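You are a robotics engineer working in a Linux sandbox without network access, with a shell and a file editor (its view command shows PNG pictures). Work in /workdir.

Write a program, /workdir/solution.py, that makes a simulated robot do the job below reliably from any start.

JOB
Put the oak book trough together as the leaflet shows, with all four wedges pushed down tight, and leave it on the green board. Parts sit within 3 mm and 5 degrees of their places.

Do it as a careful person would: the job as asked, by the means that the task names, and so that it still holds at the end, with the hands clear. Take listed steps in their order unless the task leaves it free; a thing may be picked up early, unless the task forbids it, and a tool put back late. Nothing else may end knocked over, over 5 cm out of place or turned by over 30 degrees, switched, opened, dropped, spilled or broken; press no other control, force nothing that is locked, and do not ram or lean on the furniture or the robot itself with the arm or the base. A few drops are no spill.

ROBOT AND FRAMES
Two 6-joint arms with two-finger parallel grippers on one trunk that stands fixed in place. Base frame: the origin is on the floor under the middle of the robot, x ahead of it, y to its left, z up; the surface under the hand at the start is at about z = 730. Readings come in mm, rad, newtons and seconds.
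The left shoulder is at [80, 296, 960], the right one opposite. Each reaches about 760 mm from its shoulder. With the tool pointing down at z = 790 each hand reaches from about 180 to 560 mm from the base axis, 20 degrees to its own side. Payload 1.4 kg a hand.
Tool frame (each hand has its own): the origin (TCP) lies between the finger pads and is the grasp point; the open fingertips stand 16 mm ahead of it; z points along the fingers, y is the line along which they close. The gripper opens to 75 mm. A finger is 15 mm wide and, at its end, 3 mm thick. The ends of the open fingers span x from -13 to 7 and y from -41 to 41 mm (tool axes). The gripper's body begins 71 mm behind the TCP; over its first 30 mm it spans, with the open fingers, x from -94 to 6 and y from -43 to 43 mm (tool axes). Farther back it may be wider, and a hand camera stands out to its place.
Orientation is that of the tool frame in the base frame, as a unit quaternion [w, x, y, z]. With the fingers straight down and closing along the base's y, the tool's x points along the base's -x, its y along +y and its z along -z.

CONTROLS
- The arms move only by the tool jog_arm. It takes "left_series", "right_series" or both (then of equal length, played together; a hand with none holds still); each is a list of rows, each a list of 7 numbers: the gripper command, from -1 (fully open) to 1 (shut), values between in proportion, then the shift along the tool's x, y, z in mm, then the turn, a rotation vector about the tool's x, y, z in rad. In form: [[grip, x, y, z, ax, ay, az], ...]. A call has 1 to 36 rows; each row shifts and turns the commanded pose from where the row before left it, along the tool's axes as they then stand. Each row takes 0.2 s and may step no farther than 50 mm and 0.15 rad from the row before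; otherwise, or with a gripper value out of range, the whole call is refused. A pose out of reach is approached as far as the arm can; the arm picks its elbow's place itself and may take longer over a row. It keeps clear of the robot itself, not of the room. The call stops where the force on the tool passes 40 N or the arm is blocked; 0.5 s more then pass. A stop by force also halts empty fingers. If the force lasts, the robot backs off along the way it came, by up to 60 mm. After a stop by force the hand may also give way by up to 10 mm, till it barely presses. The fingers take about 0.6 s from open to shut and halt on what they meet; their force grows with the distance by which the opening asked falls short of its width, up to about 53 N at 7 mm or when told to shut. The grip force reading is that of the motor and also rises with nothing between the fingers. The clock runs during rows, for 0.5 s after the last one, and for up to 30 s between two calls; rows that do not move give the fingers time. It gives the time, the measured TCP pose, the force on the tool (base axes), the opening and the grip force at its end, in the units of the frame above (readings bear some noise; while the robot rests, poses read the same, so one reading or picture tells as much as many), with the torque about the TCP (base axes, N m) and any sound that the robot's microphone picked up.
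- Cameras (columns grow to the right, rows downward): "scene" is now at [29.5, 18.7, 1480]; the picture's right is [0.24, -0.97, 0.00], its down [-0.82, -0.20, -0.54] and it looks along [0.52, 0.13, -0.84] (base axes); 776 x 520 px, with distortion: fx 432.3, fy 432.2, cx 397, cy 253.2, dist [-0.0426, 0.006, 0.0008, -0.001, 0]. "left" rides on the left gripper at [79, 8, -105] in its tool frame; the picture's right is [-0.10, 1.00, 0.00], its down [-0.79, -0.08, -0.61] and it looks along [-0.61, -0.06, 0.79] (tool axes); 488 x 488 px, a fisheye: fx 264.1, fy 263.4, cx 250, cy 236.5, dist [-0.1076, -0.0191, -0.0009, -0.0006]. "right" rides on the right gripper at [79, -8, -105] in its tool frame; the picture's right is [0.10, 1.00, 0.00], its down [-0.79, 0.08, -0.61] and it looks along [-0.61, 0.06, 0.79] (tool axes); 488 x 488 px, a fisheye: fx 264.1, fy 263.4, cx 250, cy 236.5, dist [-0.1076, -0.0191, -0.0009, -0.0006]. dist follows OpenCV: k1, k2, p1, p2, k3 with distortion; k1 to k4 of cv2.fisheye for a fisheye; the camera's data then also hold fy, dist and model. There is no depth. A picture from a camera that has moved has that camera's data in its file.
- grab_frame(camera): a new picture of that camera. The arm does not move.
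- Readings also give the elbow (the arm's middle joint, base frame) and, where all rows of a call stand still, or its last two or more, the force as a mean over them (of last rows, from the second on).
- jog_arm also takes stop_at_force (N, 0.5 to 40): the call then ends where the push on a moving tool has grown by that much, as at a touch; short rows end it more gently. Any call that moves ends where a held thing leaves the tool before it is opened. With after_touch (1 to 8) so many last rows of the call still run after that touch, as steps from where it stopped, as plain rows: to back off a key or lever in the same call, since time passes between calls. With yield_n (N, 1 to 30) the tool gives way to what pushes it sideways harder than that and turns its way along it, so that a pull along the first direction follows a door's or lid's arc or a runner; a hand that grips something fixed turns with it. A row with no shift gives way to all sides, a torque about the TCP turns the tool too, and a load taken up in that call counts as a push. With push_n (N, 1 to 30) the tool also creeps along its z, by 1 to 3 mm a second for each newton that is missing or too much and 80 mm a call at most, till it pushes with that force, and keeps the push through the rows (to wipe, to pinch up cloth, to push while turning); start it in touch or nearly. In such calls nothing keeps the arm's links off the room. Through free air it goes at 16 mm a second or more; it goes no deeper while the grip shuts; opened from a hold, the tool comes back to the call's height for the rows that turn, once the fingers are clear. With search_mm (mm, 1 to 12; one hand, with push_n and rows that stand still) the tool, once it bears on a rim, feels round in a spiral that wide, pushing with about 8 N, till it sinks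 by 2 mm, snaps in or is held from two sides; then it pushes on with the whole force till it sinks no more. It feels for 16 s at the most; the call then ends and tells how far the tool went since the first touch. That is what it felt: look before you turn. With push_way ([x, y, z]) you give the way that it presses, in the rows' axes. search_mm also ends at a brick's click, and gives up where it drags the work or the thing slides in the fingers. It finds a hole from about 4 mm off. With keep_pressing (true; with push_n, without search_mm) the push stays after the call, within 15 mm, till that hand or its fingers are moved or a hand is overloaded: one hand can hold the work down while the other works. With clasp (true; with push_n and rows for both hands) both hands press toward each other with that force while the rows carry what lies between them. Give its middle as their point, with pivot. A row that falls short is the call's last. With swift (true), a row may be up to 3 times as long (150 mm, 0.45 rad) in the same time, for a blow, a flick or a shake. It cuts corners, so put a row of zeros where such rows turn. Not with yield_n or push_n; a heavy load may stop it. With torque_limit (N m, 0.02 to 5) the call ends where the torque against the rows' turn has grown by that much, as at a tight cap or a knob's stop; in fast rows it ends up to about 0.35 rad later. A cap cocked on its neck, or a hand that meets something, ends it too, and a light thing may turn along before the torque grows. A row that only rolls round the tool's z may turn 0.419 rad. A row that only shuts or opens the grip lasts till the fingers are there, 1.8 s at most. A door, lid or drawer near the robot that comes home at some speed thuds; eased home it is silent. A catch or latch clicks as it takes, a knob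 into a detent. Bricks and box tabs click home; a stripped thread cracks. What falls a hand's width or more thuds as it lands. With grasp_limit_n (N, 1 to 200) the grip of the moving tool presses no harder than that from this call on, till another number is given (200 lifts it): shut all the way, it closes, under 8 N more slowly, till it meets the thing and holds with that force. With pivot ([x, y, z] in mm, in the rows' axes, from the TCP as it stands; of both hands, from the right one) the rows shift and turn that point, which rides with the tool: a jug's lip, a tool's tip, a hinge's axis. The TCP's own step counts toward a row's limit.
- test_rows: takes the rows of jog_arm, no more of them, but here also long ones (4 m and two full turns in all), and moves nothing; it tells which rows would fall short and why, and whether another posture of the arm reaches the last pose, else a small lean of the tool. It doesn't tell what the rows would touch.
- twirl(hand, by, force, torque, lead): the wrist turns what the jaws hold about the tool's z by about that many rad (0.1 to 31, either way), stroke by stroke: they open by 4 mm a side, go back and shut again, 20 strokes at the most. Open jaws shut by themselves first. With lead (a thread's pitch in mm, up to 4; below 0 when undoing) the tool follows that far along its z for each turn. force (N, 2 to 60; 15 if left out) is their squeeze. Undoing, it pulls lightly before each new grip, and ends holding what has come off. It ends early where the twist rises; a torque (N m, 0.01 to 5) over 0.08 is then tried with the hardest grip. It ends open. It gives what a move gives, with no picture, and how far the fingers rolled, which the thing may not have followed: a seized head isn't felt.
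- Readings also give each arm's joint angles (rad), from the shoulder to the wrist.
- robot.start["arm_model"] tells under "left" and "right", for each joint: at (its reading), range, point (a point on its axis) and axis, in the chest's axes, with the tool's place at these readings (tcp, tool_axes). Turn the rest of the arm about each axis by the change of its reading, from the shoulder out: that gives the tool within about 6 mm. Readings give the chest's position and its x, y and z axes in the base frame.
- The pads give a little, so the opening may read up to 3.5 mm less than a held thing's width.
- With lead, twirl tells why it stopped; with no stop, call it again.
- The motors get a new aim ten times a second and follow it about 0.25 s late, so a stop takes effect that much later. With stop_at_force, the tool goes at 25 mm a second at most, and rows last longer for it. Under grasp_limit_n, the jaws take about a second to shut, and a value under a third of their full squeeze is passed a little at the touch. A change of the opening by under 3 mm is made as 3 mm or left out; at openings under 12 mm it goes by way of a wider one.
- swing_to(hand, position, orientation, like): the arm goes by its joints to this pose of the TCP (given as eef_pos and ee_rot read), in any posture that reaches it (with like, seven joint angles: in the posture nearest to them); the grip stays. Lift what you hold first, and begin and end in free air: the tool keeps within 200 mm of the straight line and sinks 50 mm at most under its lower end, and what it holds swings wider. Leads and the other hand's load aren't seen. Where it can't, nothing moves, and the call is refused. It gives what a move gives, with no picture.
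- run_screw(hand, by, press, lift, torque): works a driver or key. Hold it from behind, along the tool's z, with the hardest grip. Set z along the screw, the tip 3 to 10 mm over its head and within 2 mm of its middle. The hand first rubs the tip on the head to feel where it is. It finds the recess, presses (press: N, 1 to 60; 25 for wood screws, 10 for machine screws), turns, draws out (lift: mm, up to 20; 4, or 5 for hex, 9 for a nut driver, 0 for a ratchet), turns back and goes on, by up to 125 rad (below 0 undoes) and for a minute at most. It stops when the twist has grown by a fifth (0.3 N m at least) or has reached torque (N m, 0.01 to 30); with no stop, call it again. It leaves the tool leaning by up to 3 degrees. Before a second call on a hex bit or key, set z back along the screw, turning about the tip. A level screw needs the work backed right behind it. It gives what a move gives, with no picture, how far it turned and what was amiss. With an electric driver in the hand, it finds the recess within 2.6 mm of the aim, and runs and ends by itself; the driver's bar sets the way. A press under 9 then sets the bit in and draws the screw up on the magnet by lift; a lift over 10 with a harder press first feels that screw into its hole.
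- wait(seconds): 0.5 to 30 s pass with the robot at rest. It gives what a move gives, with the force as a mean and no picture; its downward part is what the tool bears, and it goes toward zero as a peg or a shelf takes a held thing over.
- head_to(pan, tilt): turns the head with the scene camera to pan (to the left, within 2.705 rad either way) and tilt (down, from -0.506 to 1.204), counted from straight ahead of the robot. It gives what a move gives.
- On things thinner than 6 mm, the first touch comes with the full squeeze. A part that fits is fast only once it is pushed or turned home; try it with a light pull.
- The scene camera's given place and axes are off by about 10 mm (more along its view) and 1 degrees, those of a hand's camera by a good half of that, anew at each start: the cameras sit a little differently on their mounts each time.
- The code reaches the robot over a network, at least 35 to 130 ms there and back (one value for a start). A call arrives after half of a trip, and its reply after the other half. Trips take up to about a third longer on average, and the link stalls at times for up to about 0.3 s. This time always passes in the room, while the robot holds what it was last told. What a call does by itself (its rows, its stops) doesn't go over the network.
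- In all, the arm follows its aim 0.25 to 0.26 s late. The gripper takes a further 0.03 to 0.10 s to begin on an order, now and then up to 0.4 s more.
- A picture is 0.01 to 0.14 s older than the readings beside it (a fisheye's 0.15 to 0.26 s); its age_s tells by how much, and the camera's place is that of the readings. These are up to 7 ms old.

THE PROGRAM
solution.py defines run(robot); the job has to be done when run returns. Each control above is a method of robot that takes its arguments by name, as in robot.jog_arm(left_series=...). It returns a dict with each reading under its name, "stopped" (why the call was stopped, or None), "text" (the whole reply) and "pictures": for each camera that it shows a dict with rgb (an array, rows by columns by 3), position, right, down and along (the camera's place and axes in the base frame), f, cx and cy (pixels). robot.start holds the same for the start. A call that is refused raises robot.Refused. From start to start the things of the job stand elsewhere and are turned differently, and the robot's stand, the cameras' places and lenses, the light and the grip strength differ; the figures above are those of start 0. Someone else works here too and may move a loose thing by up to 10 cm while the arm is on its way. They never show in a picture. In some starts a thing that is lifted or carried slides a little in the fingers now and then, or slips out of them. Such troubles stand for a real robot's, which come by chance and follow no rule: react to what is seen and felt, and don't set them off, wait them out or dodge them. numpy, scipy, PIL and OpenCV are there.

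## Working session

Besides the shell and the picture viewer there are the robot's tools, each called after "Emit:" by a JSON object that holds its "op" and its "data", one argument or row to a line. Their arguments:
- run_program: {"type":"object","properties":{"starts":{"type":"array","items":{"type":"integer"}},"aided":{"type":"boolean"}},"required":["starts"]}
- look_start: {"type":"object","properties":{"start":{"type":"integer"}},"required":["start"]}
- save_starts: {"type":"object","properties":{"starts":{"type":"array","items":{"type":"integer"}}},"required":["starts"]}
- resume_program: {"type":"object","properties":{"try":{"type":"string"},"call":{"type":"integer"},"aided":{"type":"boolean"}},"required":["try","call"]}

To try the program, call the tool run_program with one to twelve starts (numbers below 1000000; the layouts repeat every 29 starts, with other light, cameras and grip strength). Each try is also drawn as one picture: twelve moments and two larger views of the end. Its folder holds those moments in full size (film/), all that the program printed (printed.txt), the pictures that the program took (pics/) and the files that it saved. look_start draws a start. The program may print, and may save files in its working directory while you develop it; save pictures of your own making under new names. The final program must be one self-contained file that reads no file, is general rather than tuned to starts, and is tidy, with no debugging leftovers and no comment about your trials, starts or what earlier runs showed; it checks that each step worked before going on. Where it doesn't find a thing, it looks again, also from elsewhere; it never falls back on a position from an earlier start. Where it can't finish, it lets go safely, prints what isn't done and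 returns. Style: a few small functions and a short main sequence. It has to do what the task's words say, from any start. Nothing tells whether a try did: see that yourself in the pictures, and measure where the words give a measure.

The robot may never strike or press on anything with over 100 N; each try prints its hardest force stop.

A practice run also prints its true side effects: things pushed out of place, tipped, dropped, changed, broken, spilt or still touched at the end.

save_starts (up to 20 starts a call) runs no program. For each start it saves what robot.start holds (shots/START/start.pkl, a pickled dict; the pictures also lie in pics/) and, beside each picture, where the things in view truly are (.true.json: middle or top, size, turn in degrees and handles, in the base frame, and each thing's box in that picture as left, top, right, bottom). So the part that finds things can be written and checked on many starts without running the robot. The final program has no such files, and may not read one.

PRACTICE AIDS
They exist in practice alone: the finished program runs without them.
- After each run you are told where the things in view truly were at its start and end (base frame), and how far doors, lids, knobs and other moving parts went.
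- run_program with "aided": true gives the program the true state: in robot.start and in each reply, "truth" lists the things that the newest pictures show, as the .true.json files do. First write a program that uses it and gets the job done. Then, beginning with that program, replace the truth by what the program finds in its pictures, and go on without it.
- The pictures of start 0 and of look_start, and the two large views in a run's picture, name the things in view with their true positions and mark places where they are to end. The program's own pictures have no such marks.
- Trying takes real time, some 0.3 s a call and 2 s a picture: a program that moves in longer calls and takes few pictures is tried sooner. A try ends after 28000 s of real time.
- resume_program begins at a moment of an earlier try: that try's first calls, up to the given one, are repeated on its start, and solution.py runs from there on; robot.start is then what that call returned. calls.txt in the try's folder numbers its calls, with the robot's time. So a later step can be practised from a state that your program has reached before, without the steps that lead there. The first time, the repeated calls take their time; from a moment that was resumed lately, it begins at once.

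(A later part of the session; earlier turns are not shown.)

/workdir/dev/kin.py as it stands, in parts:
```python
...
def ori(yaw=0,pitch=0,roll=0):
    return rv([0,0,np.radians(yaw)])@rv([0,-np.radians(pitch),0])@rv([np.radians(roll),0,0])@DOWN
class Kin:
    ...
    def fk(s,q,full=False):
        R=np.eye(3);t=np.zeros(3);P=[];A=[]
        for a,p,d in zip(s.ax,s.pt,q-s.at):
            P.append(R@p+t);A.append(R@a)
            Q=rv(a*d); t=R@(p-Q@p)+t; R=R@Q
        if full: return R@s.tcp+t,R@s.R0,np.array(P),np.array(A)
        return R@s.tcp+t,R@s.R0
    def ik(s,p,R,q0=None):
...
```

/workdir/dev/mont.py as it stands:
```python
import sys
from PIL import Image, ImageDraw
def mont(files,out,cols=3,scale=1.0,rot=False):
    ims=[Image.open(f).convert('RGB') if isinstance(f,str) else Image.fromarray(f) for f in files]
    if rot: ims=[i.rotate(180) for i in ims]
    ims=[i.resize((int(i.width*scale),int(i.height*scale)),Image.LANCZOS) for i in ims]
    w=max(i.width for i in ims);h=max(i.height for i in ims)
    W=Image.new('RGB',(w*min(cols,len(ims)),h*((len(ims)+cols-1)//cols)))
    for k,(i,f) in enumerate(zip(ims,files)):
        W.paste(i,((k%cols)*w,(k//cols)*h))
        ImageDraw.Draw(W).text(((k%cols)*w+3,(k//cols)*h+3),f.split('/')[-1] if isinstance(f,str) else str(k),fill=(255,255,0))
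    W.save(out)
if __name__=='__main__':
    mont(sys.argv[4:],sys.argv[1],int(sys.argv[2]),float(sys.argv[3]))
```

```bash
cd /workdir; cat dev/kin.py > dev/base1.py; cat >> dev/base1.py <<'EOF'
def q2R(q): return Rot.from_quat([q[1],q[2],q[3],q[0]]).as_matrix()
def R2q(R):
    q=Rot.from_matrix(R).as_quat(); return [float(q[3]),float(q[0]),float(q[1]),float(q[2])]
JI=[0,1,3,4,5,6]
class Arm:
    def __init__(s,robot,side):
        s.r=robot; s.side=side; s.K=Kin(robot.start,side); s.read(robot.start); s.cp=s.p.copy(); s.cR=s.R.copy(); s.g=-1; s.cq=s.q.copy()
    def read(s,r):
        s.p=np.array(r[s.side+'_eef_pos']); s.R=q2R(r[s.side+'_ee_rot']); s.last=r; s.q=np.array(r[s.side+'_joint angles'])[JI]; s.F=np.array(r[s.side+'_ft_force'])
    def rows_q(s,qs):
        rows=[]
        for q in qs:
            p,R=s.K.fk(q)
            rows.append([s.g,*map(float,s.cR.T@(p-s.cp)),*map(float,Rot.from_matrix(s.cR.T@R).as_rotvec())])
            s.cp,s.cR,s.cq=p,R,q.copy()
        return rows
    def goq(s,q,n=None,hold=0,**k):
        p,R=s.K.fk(q)
        if n is None: n=max(1,int(np.ceil(max(np.linalg.norm(p-s.cp)/30,abs(q-s.cq).max()/.09,np.linalg.norm(Rot.from_matrix(s.cR.T@R).as_rotvec())/.11))))
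        rows=s.rows_q([s.cq+(q-s.cq)*(i+1)/n for i in range(n)]+[q]*hold)
        for i in range(0,len(rows),36):
            r=s.r.jog_arm(**{s.side+'_series':rows[i:i+36]},**k); s.read(r)
        return r
    def go(s,p,R,**k):
        q,e=s.K.ik(np.array(p,float),R,s.cq)
        if e>1: print('UNREACHABLE',p,e); return
        r=s.goq(q,**k)
        print(s.side,'cmd',s.cp,'err',s.p-s.cp,'dq',(s.q-s.cq)*1000,'F',s.F,r['stopped'], r['time_s'])
        return r
EOF
cat dev/base1.py > solution.py; cat >> solution.py <<'EOF'
def run(robot):
    L=Arm(robot,'left'); R=Arm(robot,'right')
    log=[]
    for A,y in [(L,200),(R,-200)]:
        A.go([400,y,950],ori(0,10))
        q0=A.cq.copy()
        seq=list(np.arange(0,.061,.006))+list(np.arange(.054,-.061,-.006))+list(np.arange(-.054,.001,.006))
        for d in seq:
            r=A.goq(q0+d,n=1)
            print(A.side,f'{d*1000:5.0f}',np.round((A.q-q0)*1000).astype(int),A.F,r[A.side+'_torque'],r['time_s'])
        for k in range(3):
            r=robot.wait(seconds=1); A.read(r); print('wait',np.round((A.q-q0)*1000).astype(int))
EOF
python3 - <<'EOF'
import sys; sys.path.insert(0,'/workdir/dev')
from kin import *
st=pickle.load(open('/workdir/shots/4/start.pkl','rb'))
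K=Kin(st,'left'); print(K.ik(np.array([400,200,950]),ori(0,10)))
EOF
```

```text
(array([0.27, 0.32, 1.55, 1.1 , 1.62, 0.27]), np.float64(0.038799655036764746))
```

Emit:
{"op": "run_program", "data": {
  "starts": [4,21],
  "aided": true
}}

```text
start 4: the program ran to its end; ended at 80 s after 90 calls; force stops 0; side effects: none; picture: runs/004_start4/film.png
truly, at the start (base frame, mm): green board top [444.0, -24.0, 740.0], turned -90.0 degrees; trough shelf middle [479.0, -24.0, 749.0], turned -90.0 degrees; trough rail middle [339.0, -24.0, 762.0], turned -90.0 degrees; trough end middle [475.0, 221.0, 808.0], turned -90.0 degrees; dark wedge middle [384.0, -359.0, 777.0], turned -90.0 degrees; dark wedge middle [424.0, -359.0, 777.0], turned -90.0 degrees; trough end middle [474.0, -269.0, 808.0], turned -90.0 degrees; dark wedge middle [464.0, -359.0, 777.0], turned -90.0 degrees; dark wedge middle [504.0, -359.0, 777.0], turned -90.0 degrees; wedge block middle [444.0, -359.0, 755.0], turned -90.0 degrees; split spindle middle [564.0, -635.0, 812.0], turned -90.0 degrees; turned knob middle [575.0, -712.0, 923.0], turned -90.0 degrees; split spindle middle [616.0, -635.0, 812.0], turned 10.0 degrees; spindle middle [575.0, -760.0, 826.0], turned -90.0 degrees; spindle block middle [590.0, -635.0, 741.0], turned -90.0 degrees; top rail middle [575.0, -830.0, 896.0], turned -90.0 degrees
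truly, at the end (base frame, mm): green board top [444.0, -24.0, 740.0], turned -90.0 degrees; trough shelf middle [479.0, -24.0, 749.0], turned -90.0 degrees; trough rail middle [339.0, -24.0, 762.0], turned -90.0 degrees; trough end middle [475.0, 221.0, 808.0], turned -90.0 degrees; dark wedge middle [384.0, -359.0, 777.0], turned -90.0 degrees; dark wedge middle [424.0, -359.0, 777.0], turned -90.0 degrees; trough end middle [474.0, -269.0, 808.0], turned -90.0 degrees; dark wedge middle [464.0, -359.0, 777.0], turned -90.0 degrees; dark wedge middle [504.0, -359.0, 777.0], turned -90.0 degrees; wedge block middle [444.0, -359.0, 755.0], turned -90.0 degrees; book trough parts board middle [444.0, -24.0, 735.0], turned -90.0 degrees; book trough leaflet middle [749.0, 7.0, 863.0], turned -85.0 degrees
    60 [55 41 50 48 44 57] [ 0.5 -1.5  1.2] [0.12, -0.01, 0.05] 51.2
right    54 [55 43 51 50 45 57] [-1.1 -1.4  1.5] [0.05, 0.0, 0.02] 52.0
right    48 [50 43 50 48 44 57] [-0.1 -0.4  0.4] [0.0, 0.04, -0.02] 52.7
right    42 [48 41 48 48 44 50] [-5.2 -1.7 -1.9] [-0.06, -0.02, -0.07] 53.7
right    36 [43 41 46 40 42 41] [-0.4  0.7 -1.4] [-0.06, 0.05, -0.07] 54.5
right    30 [36 41 36 40 42 36] [-2.6  0.5 -2.1] [-0.08, 0.03, -0.03] 55.3
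right    24 [27 39 34 31 35 33] [-0.3  1.9 -2.2] [-0.09, 0.05, -0.02] 56.1
right    18 [25 39 34 26 30 26] [ 0.8  1.6 -3.2] [-0.08, 0.02, -0.02] 56.9
right    12 [15 39 25 24 21 20] [-0.4  0.6 -2.7] [-0.05, 0.07, -0.05] 57.6
right     6 [11 32 20 19 17 12] [-0.1  0.5 -3.2] [-0.08, 0.06, -0.04] 58.4
right     0 [ 8 30 11 14 14 10] [ 1.6  1.4 -2.2] [-0.09, 0.0, -0.08] 59.3
right    -6 [-1 23  1  7  7  0] [ 0.2  0.7 -3. ] [-0.08, 0.02, -0.03] 60.1
right   -12 [-6 16  1  0  2 -2] [ 0.9  1.6 -3.2] [-0.07, 0.02, -0.05] 61.0
right   -18 [-15   8  -1  -6  -4  -7] [-0.2  0.9 -3. ] [-0.02, 0.03, -0.08] 61.7
right   -24 [-22   4 -10  -9 -14 -18] [ 0.9  0.9 -2.2] [-0.06, 0.05, -0.07] 62.5
right   -30 [-25  -6 -15 -16 -19 -25] [ 0.   0.3 -2.8] [-0.05, 0.03, -0.07] 63.2
right   -36 [-32  -8 -31 -18 -25 -28] [ 0.9  0.5 -2.2] [-0.06, 0.02, -0.07] 64.0
right   -42 [-39 -15 -32 -21 -31 -35] [ 1.2  0.9 -3. ] [-0.08, 0.07, -0.07] 64.8
right   -48 [-45 -26 -36 -32 -37 -44] [ 0.9  0.5 -2.3] [-0.05, 0.06, -0.07] 65.6
right   -54 [-48 -26 -48 -32 -40 -46] [ 0.3  1.8 -4.4] [-0.08, 0.03, -0.03] 66.3
right   -60 [-55 -33 -55 -41 -49 -53] [ 2.   1.4 -1.3] [-0.05, 0.05, -0.03] 67.1
right   -54 [-53 -34 -55 -46 -49 -53] [-1.1 -0.4 -1.6] [0.02, -0.03, -0.04] 67.9
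right   -48 [-50 -34 -55 -46 -47 -51] [ 2.6  0.6 -0.6] [0.03, -0.02, 0.0] 68.6
right   -42 [-48 -34 -53 -46 -47 -51] [ 2.8 -0.5  1.5] [-0.01, 0.0, 0.05] 69.4
right   -36 [-41 -33 -45 -46 -45 -42] [3.9 0.4 2. ] [0.05, -0.02, 0.08] 70.2
right   -30 [-38 -33 -39 -42 -42 -35] [ 0.6 -0.5  0.6] [0.06, -0.06, 0.05] 70.9
right   -24 [-34 -33 -34 -41 -40 -34] [ 1.2 -1.   2. ] [0.02, -0.05, 0.11] 71.7
right   -18 [-29 -33 -25 -32 -31 -27] [ 0.8 -0.2  2. ] [0.06, -0.1, 0.03] 72.5
right   -12 [-24 -33 -15 -28 -25 -27] [ 0.3 -0.9  2.3] [0.07, -0.01, 0.04] 73.4
right    -6 [-13 -20 -13 -14 -21 -20] [-0.8 -0.8  0.4] [0.05, -0.03, 0.02] 74.2
right    -0 [-10 -13 -13  -9 -14 -11] [ 1.  -1.2  1.6] [0.07, -0.05, 0.08] 75.0
wait [-10 -13 -11  -9 -14  -9]
wait [ -8 -13 -11  -9 -14  -9]
wait [ -8 -13 -11  -9 -14  -9]

start 21: the program ran to its end; ended at 79 s after 90 calls; force stops 0; side effects: none; picture: runs/004_start21/film.png
truly, at the start (base frame, mm): green board top [481.0, 29.0, 740.0], turned -90.0 degrees; trough shelf middle [516.0, 29.0, 749.0], turned -90.0 degrees; trough rail middle [376.0, 30.0, 762.0], turned -90.0 degrees; trough end middle [512.0, 274.0, 808.0], turned -90.0 degrees; dark wedge middle [418.0, -305.0, 777.0], turned -90.0 degrees; dark wedge middle [458.0, -306.0, 777.0], turned -90.0 degrees; trough end middle [509.0, -216.0, 808.0], turned -90.0 degrees; dark wedge middle [498.0, -306.0, 777.0], turned -90.0 degrees; dark wedge middle [538.0, -306.0, 777.0], turned -90.0 degrees; turned knob middle [625.0, -662.0, 923.0], turned -90.0 degrees; split spindle middle [614.0, -585.0, 812.0], turned -90.0 degrees; wedge block middle [478.0, -306.0, 755.0], turned -90.0 degrees; spindle middle [625.0, -710.0, 826.0], turned -90.0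 degrees; split spindle middle [666.0, -585.0, 812.0], turned 10.0 degrees; top rail middle [625.0, -780.0, 896.0], turned -90.0 degrees; spindle block middle [640.0, -585.0, 741.0], turned -90.0 degrees
truly, at the end (base frame, mm): green board top [481.0, 29.0, 740.0], turned -90.0 degrees; trough shelf middle [516.0, 29.0, 749.0], turned -90.0 degrees; trough rail middle [376.0, 30.0, 762.0], turned -90.0 degrees; trough end middle [512.0, 274.0, 808.0], turned -90.0 degrees; dark wedge middle [418.0, -305.0, 777.0], turned -90.0 degrees; dark wedge middle [458.0, -306.0, 777.0], turned -90.0 degrees; trough end middle [509.0, -216.0, 808.0], turned -90.0 degrees; dark wedge middle [498.0, -306.0, 777.0], turned -90.0 degrees; dark wedge middle [538.0, -306.0, 777.0], turned -90.0 degrees; wedge block middle [478.0, -306.0, 755.0], turned -90.0 degrees; book trough parts board middle [481.0, 29.0, 735.0], turned -90.0 degrees
ht    60 [53 37 57 43 45 47] [-0.5 -1.3  1.5] [0.06, -0.05, 0.03] 50.9
right    54 [53 39 57 43 45 48] [-1.5 -1.4  0.9] [0.07, -0.02, 0.07] 51.7
right    48 [50 39 57 43 45 48] [-2.6 -1.1 -0.3] [0.04, 0.01, 0.01] 52.4
right    42 [48 39 57 43 44 47] [-1.6 -0.2 -0.1] [-0.04, 0.02, -0.05] 53.2
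right    36 [44 39 55 43 42 47] [-4.1 -0.4 -2.7] [-0.06, -0.01, -0.05] 54.0
right    30 [37 39 50 38 42 45] [-2.8  0.5 -2. ] [-0.05, 0.05, -0.06] 54.7
right    24 [34 39 36 33 37 36] [-2.4  1.2 -1.6] [-0.08, 0.03, -0.05] 55.5
right    18 [23 39 36 22 28 31] [-0.4  0.8 -2.8] [-0.05, 0.05, -0.05] 56.3
right    12 [18 37 31 21 24 20] [ 0.5  2.1 -1.8] [-0.06, 0.09, -0.07] 57.1
right     6 [13 36 15 21 21 19] [-0.2  1.5 -2.3] [-0.05, 0.05, -0.1] 57.9
right     0 [ 8 30 11 17 12 10] [ 0.7  2.1 -3.5] [-0.14, 0.03, -0.06] 58.6
right    -6 [ 1 16 13  1  5  7] [ 0.6  1.6 -2.2] [-0.1, 0.04, -0.04] 59.4
right   -12 [-4  9 11 -4 -2  0] [ 0.6  0.2 -2.5] [-0.1, 0.06, -0.05] 60.2
right   -18 [-11   4   6  -9  -9  -9] [ 0.3  2.  -2.8] [-0.07, 0.06, -0.04] 61.0
right   -24 [-15  -3   1 -14 -14 -11] [ 0.2  1.2 -2.6] [-0.07, 0.07, -0.02] 61.8
right   -30 [-24 -10  -6 -21 -21 -21] [-0.7  1.2 -2.5] [-0.08, 0.05, -0.08] 62.6
right   -36 [-29 -12 -18 -23 -23 -25] [ 0.   1.  -3.3] [-0.05, 0.03, -0.08] 63.3
right   -42 [-36 -17 -29 -25 -33 -34] [-0.3  0.9 -2.8] [-0.06, 0.06, -0.08] 64.1
right   -48 [-38 -17 -41 -27 -35 -39] [-0.2  1.4 -3.5] [-0.06, 0.06, -0.07] 65.0
right   -54 [-46 -34 -41 -39 -44 -44] [ 1.3  0.4 -0.8] [-0.05, 0.06, -0.09] 65.7
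right   -60 [-55 -36 -41 -48 -49 -49] [ 2.5  1.2 -1.1] [-0.06, 0.08, -0.07] 66.7
right   -54 [-55 -41 -41 -55 -51 -53] [-0.8  0.4 -2. ] [-0.03, -0.01, -0.03] 67.4
right   -48 [-52 -41 -41 -55 -49 -51] [2.3 0.5 1. ] [0.03, 0.01, 0.04] 68.2
right   -42 [-50 -41 -41 -55 -47 -51] [ 1.1 -0.6  1.1] [0.04, -0.05, 0.03] 69.0
right   -36 [-41 -41 -41 -53 -45 -51] [ 1.2 -0.7  1.3] [0.05, -0.04, 0.07] 69.7
right   -30 [-41 -41 -39 -46 -45 -48] [ 1.2 -1.7  1.8] [0.07, -0.04, 0.05] 70.5
right   -24 [-34 -38 -38 -39 -38 -39] [ 0.3 -1.   1.9] [0.1, -0.04, 0.08] 71.3
right   -18 [-22 -31 -36 -30 -28 -28] [-0.3 -1.1  1.8] [0.1, -0.05, 0.06] 72.2
right   -12 [-22 -27 -22 -27 -26 -23] [0.6 0.  2.4] [0.06, -0.07, 0.09] 72.9
right    -6 [-15 -20 -15 -23 -19 -16] [-0.8 -0.8  1. ] [0.05, -0.06, 0.08] 73.7
right    -0 [-10 -19   3 -21 -16 -14] [-1.1 -1.4  0.9] [0.05, -0.06, 0.08] 74.6
wait [-10 -13   3 -13 -14 -11]
wait [-10 -13   3 -13 -14 -11]
wait [-10 -13   3 -13 -14 -11]
```

```bash
cd /workdir; cat dev/base1.py > solution.py; cat >> solution.py <<'EOF'
def run(robot):
    L=Arm(robot,'left'); R=Arm(robot,'right')
    log=[]
    def shot(A):
        robot.wait(seconds=.5)
        r=robot.grab_frame(camera=A.side); log.append((A.last,r)); return r
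    L.go([400,300,1000],ori(0,10))
    L.go([480,140,940],ori(90,10))
    L.go([480,150,830],ori(90,15)); shot(L)
    L.go([480,170,810],ori(90,35)); shot(L)
    L.go([480,120,790],ori(90,0)); shot(L)
    L.go([480,110,790],ori(60,10)); shot(L)
    L.go([400,120,850],ori(60,0)); shot(L)
    L.go([340,130,820],ori(90,0)); shot(L)
    L.go([370,120,820],ori(0,10)); shot(L)
    L.go([370,120,940],ori(0,10))
    L.go([490,221,910],ori(0,10)); shot(L)
    L.go([430,350,960],ori(-45,10))
    L.go([475,290,920],ori(-90,10))
    L.go([475,290,820],ori(-90,25)); shot(L)
    L.go([475,290,790],ori(-90,45)); shot(L)
    L.go([475,310,950],ori(-90,10))
    L.go([500,100,960],ori(0,30))
    L.go([600,20,860],ori(-10,50)); shot(L)
    L.go([620,60,900],ori(-10,60)); shot(L)
    L.go([620,0,900],ori(-20,60)); shot(L)
    L.go([400,300,1000],ori(0,10))
    R.go([380,-400,950],ori(0,0))
    R.go([384,-359,840],ori(0,10)); shot(R)
    R.go([384,-359,797],ori(0,10)); shot(R)
    R.g=1; R.goq(R.cq,hold=4); shot(R); print(R.last['text'])
    R.go([384,-359,900],ori(0,10)); shot(R); print(R.last['text'])
    R.go([420,-100,960],ori(30,30)); shot(R)
    L.go([400,0,940],ori(-60,40)); shot(L)
    pickle.dump(log,open('log.pkl','wb'))
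EOF
```

```text
(no output)
```

Emit:
{"op": "run_program", "data": {
  "starts": [4],
  "aided": true
}}

```text
start 4: the program ran to its end; ended at 81 s after 65 calls; force stops 0; side effects: trough wedge00 is still touched; picture: runs/005_start4/film.png
truly, at the start (base frame, mm): green board top [444.0, -24.0, 740.0], turned -90.0 degrees; trough shelf middle [479.0, -24.0, 749.0], turned -90.0 degrees; trough rail middle [339.0, -24.0, 762.0], turned -90.0 degrees; trough end middle [475.0, 221.0, 808.0], turned -90.0 degrees; dark wedge middle [384.0, -359.0, 777.0], turned -90.0 degrees; dark wedge middle [424.0, -359.0, 777.0], turned -90.0 degrees; trough end middle [474.0, -269.0, 808.0], turned -90.0 degrees; dark wedge middle [464.0, -359.0, 777.0], turned -90.0 degrees; dark wedge middle [504.0, -359.0, 777.0], turned -90.0 degrees; wedge block middle [444.0, -359.0, 755.0], turned -90.0 degrees; split spindle middle [564.0, -635.0, 812.0], turned -90.0 degrees; turned knob middle [575.0, -712.0, 923.0], turned -90.0 degrees; split spindle middle [616.0, -635.0, 812.0], turned 10.0 degrees; spindle middle [575.0, -760.0, 826.0], turned -90.0 degrees; spindle block middle [590.0, -635.0, 741.0], turned -90.0 degrees; top rail middle [575.0, -830.0, 896.0], turned -90.0 degrees
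truly, at the end (base frame, mm): green board top [444.0, -24.0, 740.0], turned -90.0 degrees; trough shelf middle [479.0, -24.0, 749.0], turned -90.0 degrees; trough rail middle [339.0, -24.0, 762.0], turned -90.0 degrees; trough end middle [475.0, 221.0, 808.0], turned -90.0 degrees; dark wedge middle [422.0, -111.0, 912.0], turned -60.0 degrees; dark wedge middle [421.0, -359.0, 777.0], turned -90.0 degrees; trough end middle [474.0, -269.0, 808.0], turned -90.0 degrees; dark wedge middle [461.0, -359.0, 777.0], turned -90.0 degrees; dark wedge middle [501.0, -359.0, 777.0], turned -90.0 degrees; book trough parts board middle [444.0, -24.0, 735.0], turned -90.0 degrees; wedge block middle [441.0, -359.0, 755.0], turned -90.0 degrees; book trough leaflet middle [749.0, 7.0, 863.0], turned -85.0 degrees
.26 -29.73  10.26  14.09] F [ 6.1 -0.5  2.4] None 59.8
right cmd [ 380. -400.  950.] err [-0.8  0.4  2. ] dq [  0.97 -17.13  14.88 -10.28  -1.8  -17.97] F [-5.6  1.7 -1.9] None 62.0
right cmd [ 384. -359.  840.] err [-5.6 -4.4 -5.3] dq [ -9.57  32.3  -20.99  35.13  11.   -15.09] F [ 5.5 -1.5 -0.9] None 64.2
right cmd [ 383.98 -359.    796.99] err [-1.98 -4.6   6.31] dq [ -9.57 -13.27 -10.86  30.62  11.   -12.09] F [ 0.1 -0.9  2.3] None 66.4
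time_s: 69.5
left_eef_pos: [406.5, 300.6, 995.5]
left_ee_rot: [0.088, -0.005, 0.996, 0.001]
left_ft_force: [6.4, -0.4, 1.5]
left_mean force: [5.64, -0.59, 2.05]
left_torque: [0.03, -0.03, 0.06]
left_opening: 75.1
left_finger_force: 0.1
left_joint angles: [-0.002, 0.295, 0.0, 1.41, 1.26, 1.574, 0.009]
left_elbow: [156.9, 300.1, 1213.1]
right_eef_pos: [386.3, -363.4, 803.2]
right_ee_rot: [0.092, -0.001, 0.996, -0.005]
right_ft_force: [1.7, 0.0, 3.1]
right_mean force: [0.83, -0.79, 2.67]
right_torque: [-0.03, 0.11, 0.01]
right_opening: 14.6
right_finger_force: 55.4
right_joint angles: [-0.18, 0.431, 0.0, 2.03, 0.497, 1.548, -0.18]
right_elbow: [187.9, -322.9, 1200.0]
right joints allow a turn about the tool's z of: [2.269, -1.92]
chest position: [0.2, -0.0, 960.0]
chest axes: [[1.0, 0.0, 0.0], [0.0, 1.0, 0.0], [0.0, 0.0, 1.0]]
head pan, tilt: [0.03, 0.873]
right cmd [ 384. -359.  900.] err [  1.6  -3.5 -10.2] dq [ -5.57  24.71   9.74 -28.99   5.   -10.09] F [-0.5 -0.7 -2.7] None 72.2
time_s: 72.2
left_eef_pos: [406.4, 300.6, 995.5]
left_ee_rot: [0.088, -0.005, 0.996, 0.001]
left_ft_force: [5.3, -0.5, 2.4]
left_torque: [0.05, -0.04, 0.09]
left_opening: 75.1
left_finger_force: 0.1
left_joint angles: [-0.002, 0.293, 0.0, 1.41, 1.26, 1.574, 0.009]
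left_elbow: [155.9, 300.1, 1213.1]
right_eef_pos: [385.6, -362.5, 889.8]
right_ee_rot: [0.084, -0.002, 0.996, -0.002]
right_ft_force: [-0.5, -0.7, -2.7]
right_torque: [-0.06, -0.05, 0.02]
right_opening: 14.6
right_finger_force: 56.3
right_joint angles: [-0.178, 0.288, 0.0, 1.841, 0.846, 1.546, -0.18]
right_elbow: [153.1, -316.8, 1213.0]
right joints allow a turn about the tool's z of: [2.269, -1.92]
chest position: [0.2, -0.0, 960.0]
chest axes: [[1.0, 0.0, 0.0], [0.0, 1.0, 0.0], [0.0, 0.0, 1.0]]
head pan, tilt: [0.03, 0.873]
right cmd [ 419.98 -100.02  959.99] err [ -7.08  -4.98 -13.89] dq [ -6.21  22.72   9.13  25.19 -13.62 -12.06] F [ 0.2  0.5 -3. ] None 75.6
left cmd [400.   0. 940.] err [-0.5  5.1  5.3] dq [ -8.38 -15.61  -0.29  19.34   5.93  16.93] F [-0.5 -0.3  2.3] None 79.5
```

```bash
cd /workdir/runs/005_start4; grep -E "^(left|right) cmd|UNR" printed.txt | cut -c1-60; ls pics/*.png | tr '\n' ' '; cd pics; F=$(ls *_left.png *_right.png | grep -v ^000 | sort); python3 /workdir/dev/mont.py /tmp/m.png 3 1 $(echo $F | cut -d' ' -f1-9);  python3 /workdir/dev/mont.py /tmp/m2.png 3 1 $(echo $F | cut -d' ' -f10-19)
```

```text
left cmd [399.96 300.   999.98] err [-5.46  4.    2.92] dq [
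left cmd [479.99 140.   940.  ] err [-1.99 -0.3   5.3 ] dq [
left cmd [479.97 150.01 829.99] err [ 4.43 -0.11 12.51] dq [
UNREACHABLE [480, 170, 810] 2.8939007879749723
left cmd [480. 120. 790.] err [ 2.3  2.8 11.7] dq [  0.95 -1
left cmd [480.01 110.   790.  ] err [ 3.39 -1.    6.7 ] dq [
left cmd [399.99 120.   850.  ] err [ 3.41 -0.   -5.  ] dq [
left cmd [339.98 130.   820.  ] err [-2.98  3.3  -4.7 ] dq [
left cmd [370. 120. 820.] err [-4.9  1.9  3.1] dq [ -7.48 -2
left cmd [369.99 120.01 939.98] err [ 2.21 -2.81 -9.98] dq [
left cmd [490. 221. 910.] err [-4.6  1.1  2.3] dq [  2.1  -2
left cmd [430. 350. 960.] err [ 5.  -0.5 -5. ] dq [  8.2   2
left cmd [475. 290. 920.] err [-1.8  2.6  3.6] dq [ -2.88 -1
left cmd [474.99 290.   820.  ] err [-0.69  3.    5.9 ] dq [
left cmd [474.99 290.   790.  ] err [-1.79  4.3   1.1 ] dq [
left cmd [474.99 310.   949.99] err [  1.61  -3.3  -10.79] d
left cmd [500. 100. 960.] err [-1.3  1.7 -5. ] dq [ -5.71  1
left cmd [599.98  20.01 860.  ] err [-0.98  2.29 11.7 ] dq [
left cmd [620.  60. 900.] err [ -0.1   3.3 -15.1] dq [ -4.62
left cmd [620.   0. 900.] err [ 3.2 -2.  13.1] dq [  3.48 -1
left cmd [399.99 300.   999.99] err [11.31  1.   -3.69] dq [
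right cmd [ 380. -400.  950.] err [-0.8  0.4  2. ] dq [  0.9
right cmd [ 384. -359.  840.] err [-5.6 -4.4 -5.3] dq [ -9.5
right cmd [ 383.98 -359.    796.99] err [-1.98 -4.6   6.31] 
right cmd [ 384. -359.  900.] err [  1.6  -3.5 -10.2] dq [ -
right cmd [ 419.98 -100.02  959.99] err [ -7.08  -4.98 -13.8
left cmd [400.   0. 940.] err [-0.5  5.1  5.3] dq [ -8.38 -1
pics/000_left.png pics/000_right.png pics/000_scene.png pics/006_left.png pics/008_left.png pics/012_left.png pics/015_left.png pics/019_left.png pics/022_left.png pics/026_left.png pics/031_left.png pics/037_left.png pics/040_left.png pics/047_left.png pics/050_left.png pics/054_left.png pics/060_right.png pics/064_right.png pics/067_right.png pics/071_right.png pics/074_right.png pics/078_left.png 
```

View /tmp/m.png

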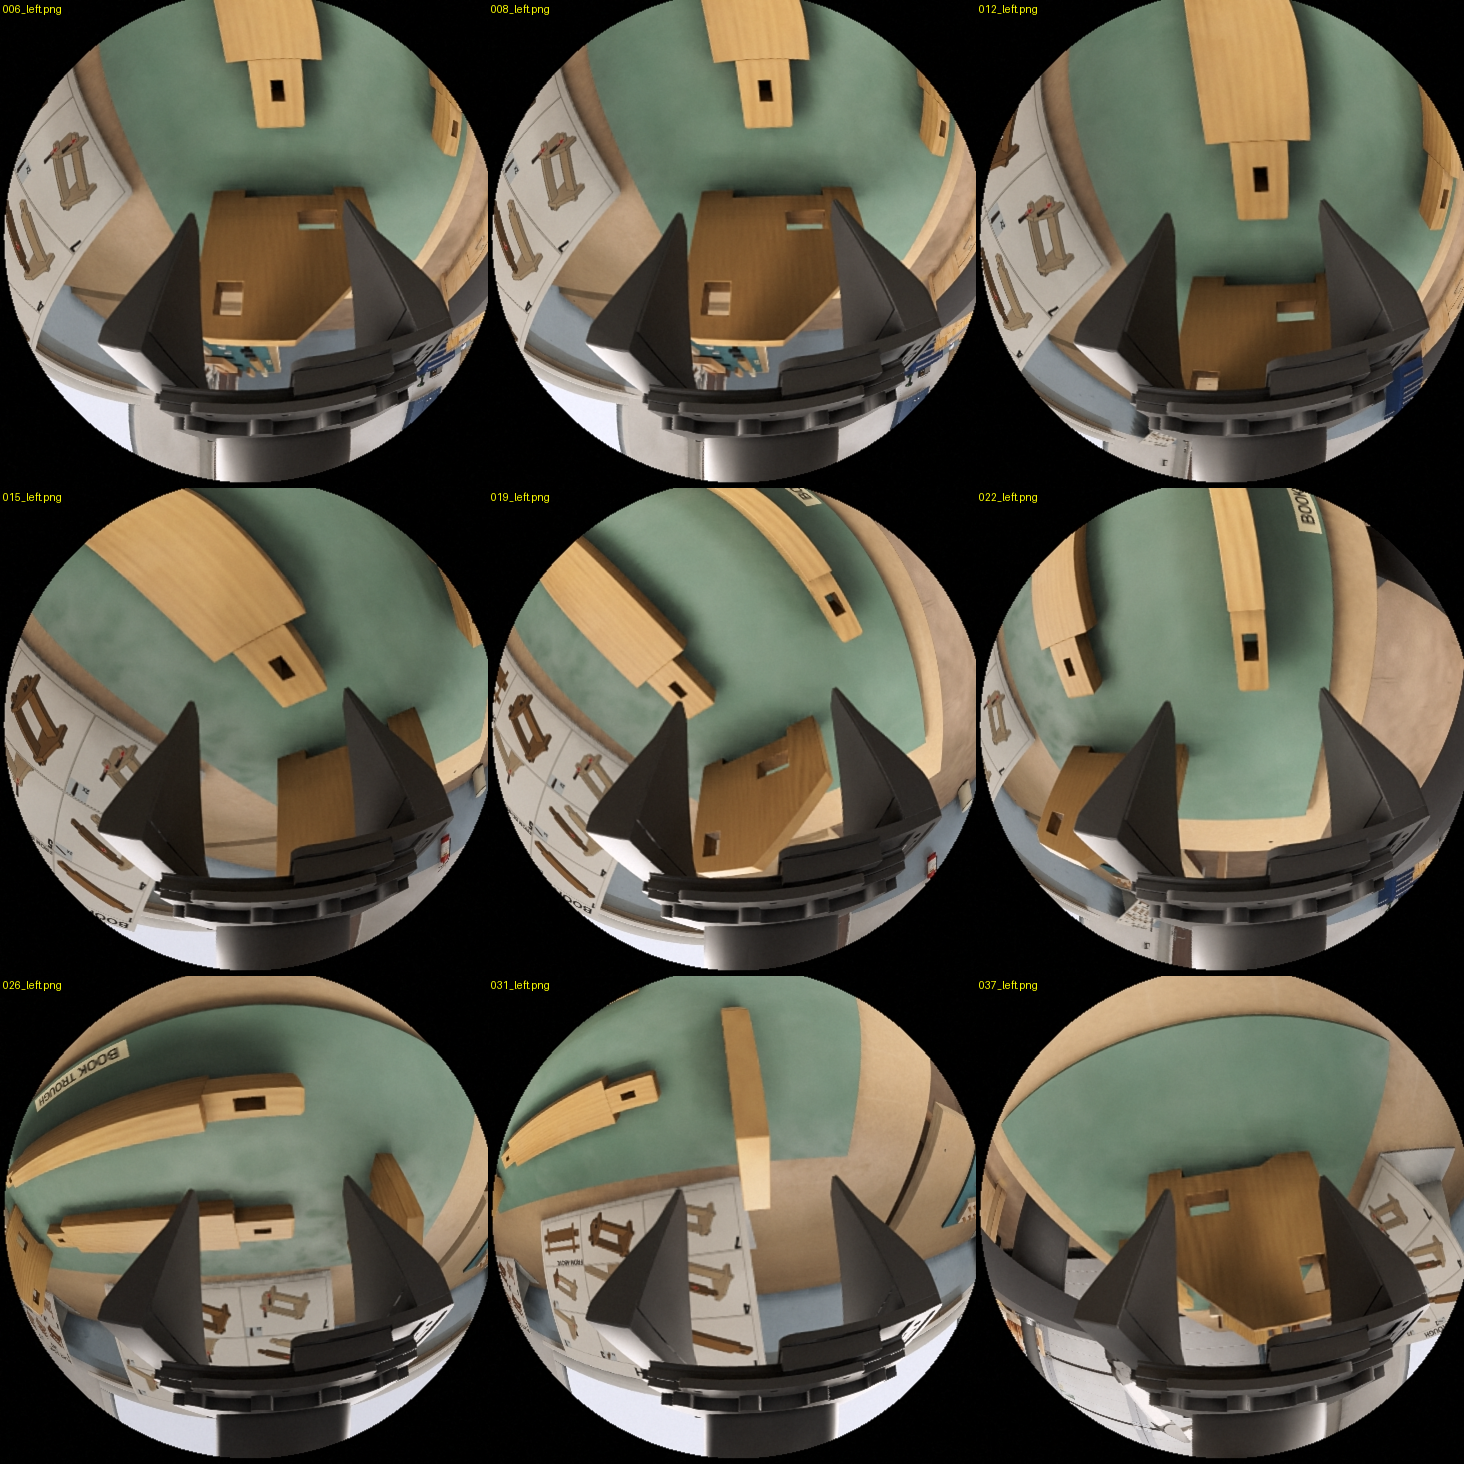

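View /tmp/m2.png

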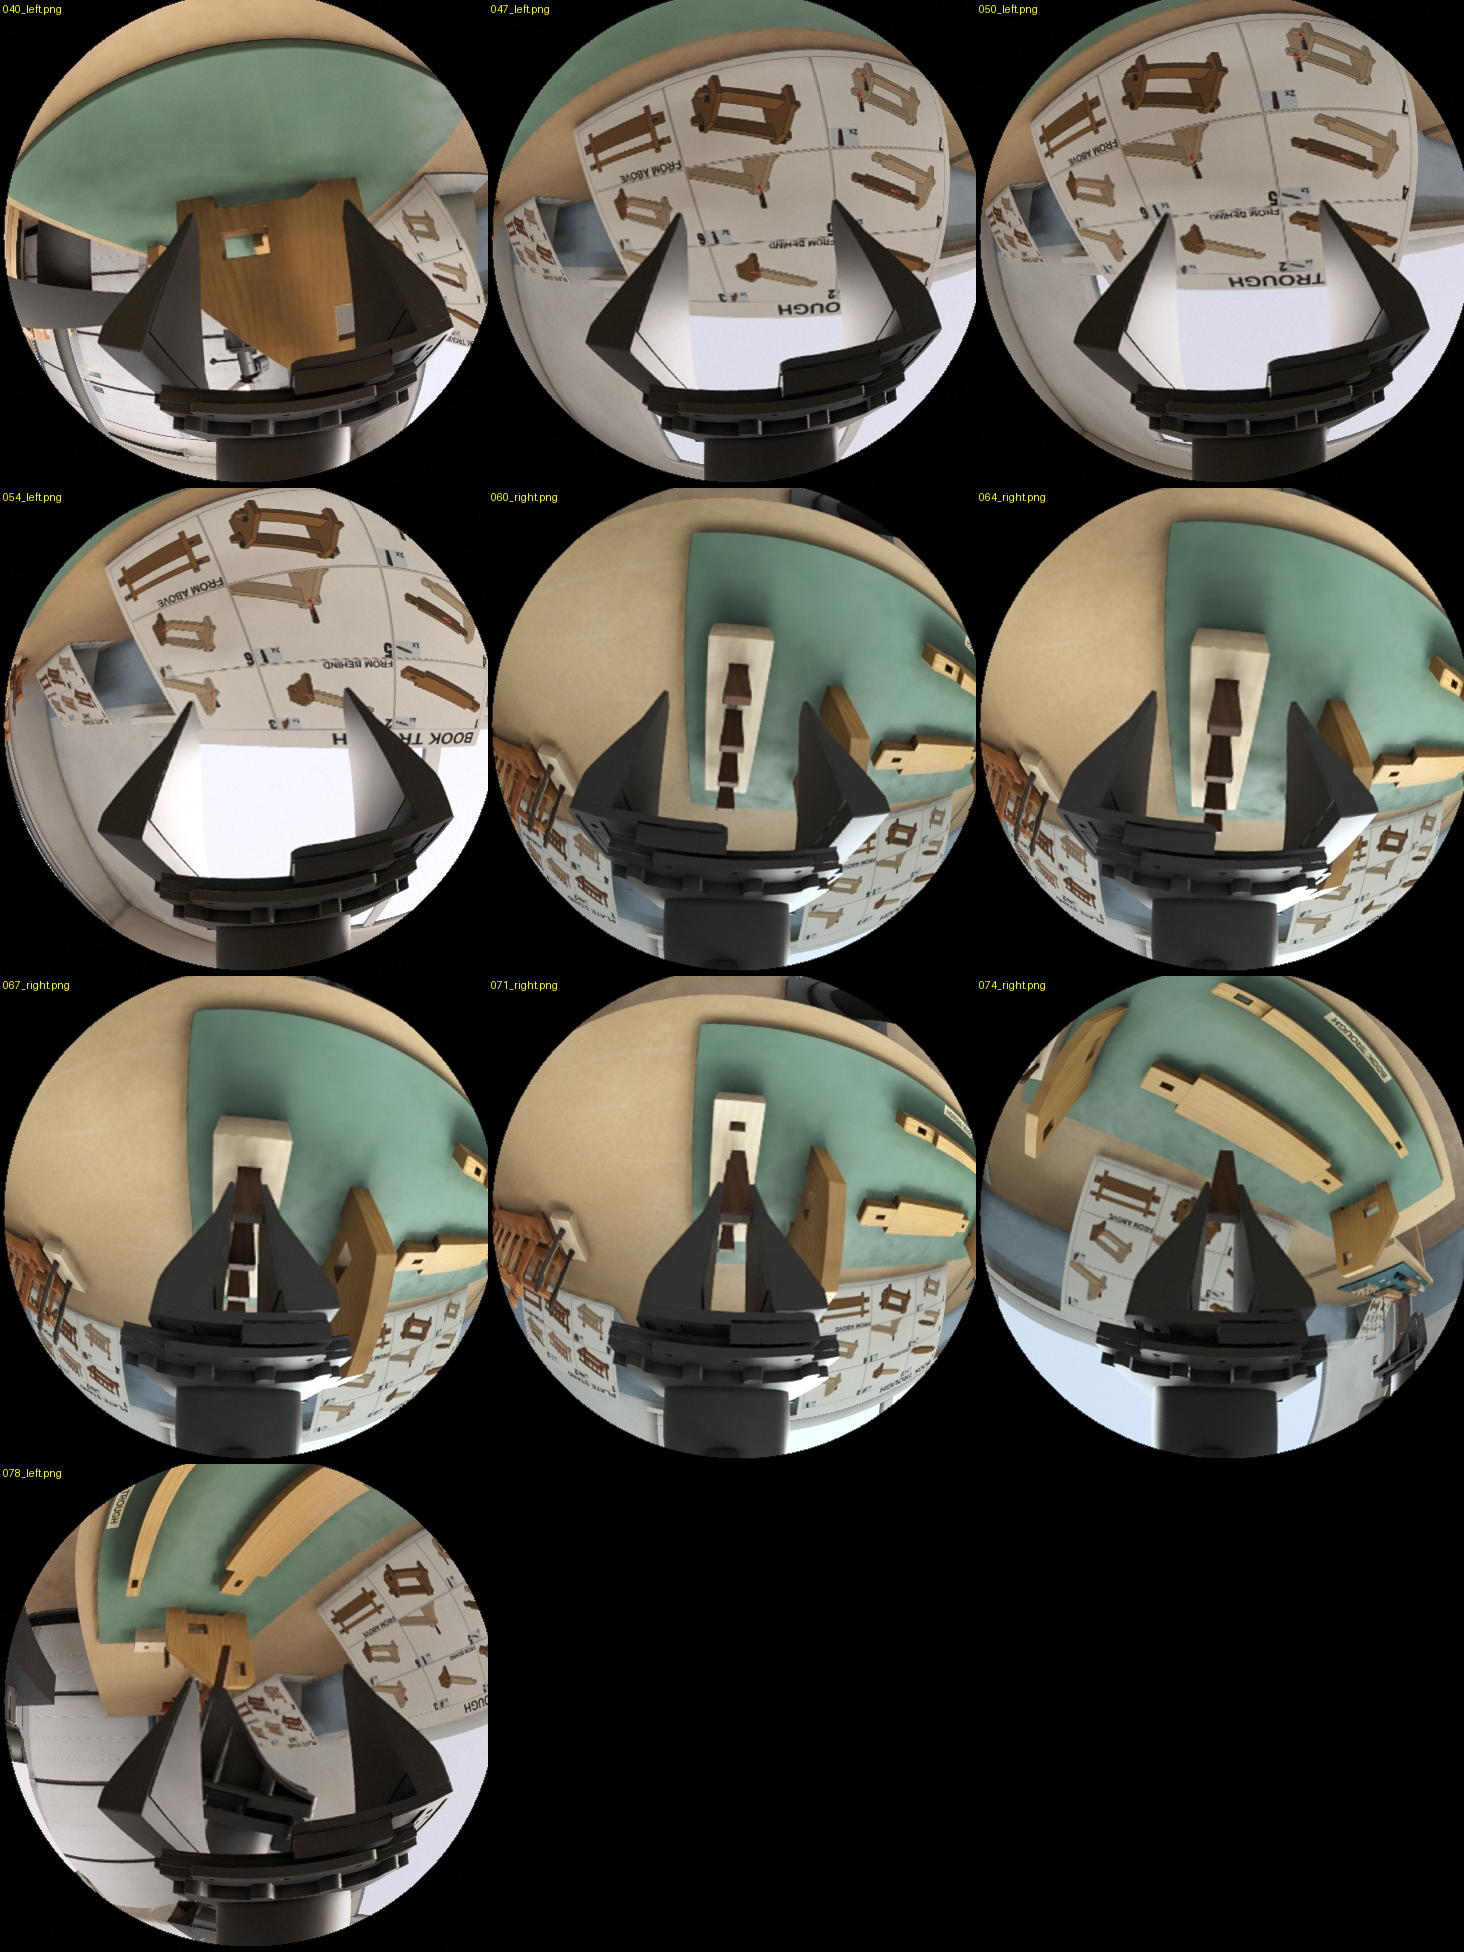

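```bash
cd /workdir; cat > dev/cam.py <<'EOF'
import numpy as np, cv2, json
from PIL import Image
def load(path):
    c=json.load(open(path.replace('.png','.json'))); c={k:(np.array(v) if isinstance(v,list) else v) for k,v in c.items()}
    c['rgb']=np.array(Image.open(path).convert('RGB')); return c
def camR(c): return np.array([c['right'],c['down'],c['along']]).T
def projc(c,X):
    X=np.asarray(X,float); k=c['dist']
    if c['model']=='fisheye':
        r=np.hypot(X[...,0],X[...,1])+1e-9; th=np.arctan2(r,X[...,2]); t2=th*th
        s=th*(1+t2*(k[0]+t2*(k[1]+t2*(k[2]+t2*k[3]))))/r; x,y=X[...,0]*s,X[...,1]*s
    else:
        a,b=X[...,0]/X[...,2],X[...,1]/X[...,2]; r2=a*a+b*b; s=1+r2*(k[0]+r2*(k[1]+r2*k[4]))
        x=a*s+2*k[2]*a*b+k[3]*(r2+2*a*a); y=b*s+k[2]*(r2+2*b*b)+2*k[3]*a*b
    return np.stack([c['cx']+c['f']*x,c['cy']+c['fy']*y],-1)
def proj(c,P): return projc(c,(np.asarray(P,float)-c['position'])@camR(c))
def plane(c,o,u,v,w,h,s):
    a,b=np.meshgrid(np.arange(int(w*s))/s,np.arange(int(h*s))/s)
    m=proj(c,np.array(o)+a[...,None]*np.array(u)+b[...,None]*np.array(v)).astype(np.float32)
    return cv2.remap(c['rgb'],m[...,0],m[...,1],cv2.INTER_CUBIC)
EOF
python3 - <<'EOF'
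import sys; sys.path.insert(0,'/workdir/dev')
from cam import *; from mont import mont
P='/workdir/runs/005_start4/pics/'
c=load(P+'050_left.png')
u=np.array([np.cos(np.radians(-85)),np.sin(np.radians(-85)),0]); n=np.array([-u[1],u[0],0]); v=-(n*np.sin(.5)+np.array([0,0,1])*np.cos(.5))
o=np.array([730,5,863])-230*u-170*v
Image.fromarray(plane(c,o,u,v,460,340,2.6)).save('/tmp/m.png')
a=load(P+'006_left.png')['rgb'][30:360,180:400]; b=load(P+'012_left.png')['rgb'][110:330,200:350]; d=load(P+'022_left.png')['rgb'][100:220,230:320]; e=load(P+'074_right.png')['rgb'][160:280,205:295]
mont([cv2.resize(x,None,fx=s,fy=s,interpolation=cv2.INTER_CUBIC) for x,s in [(a,2),(b,3),(d,5),(e,5)]],'/tmp/m2.png',4)
EOF
```

```text
(no output)
```

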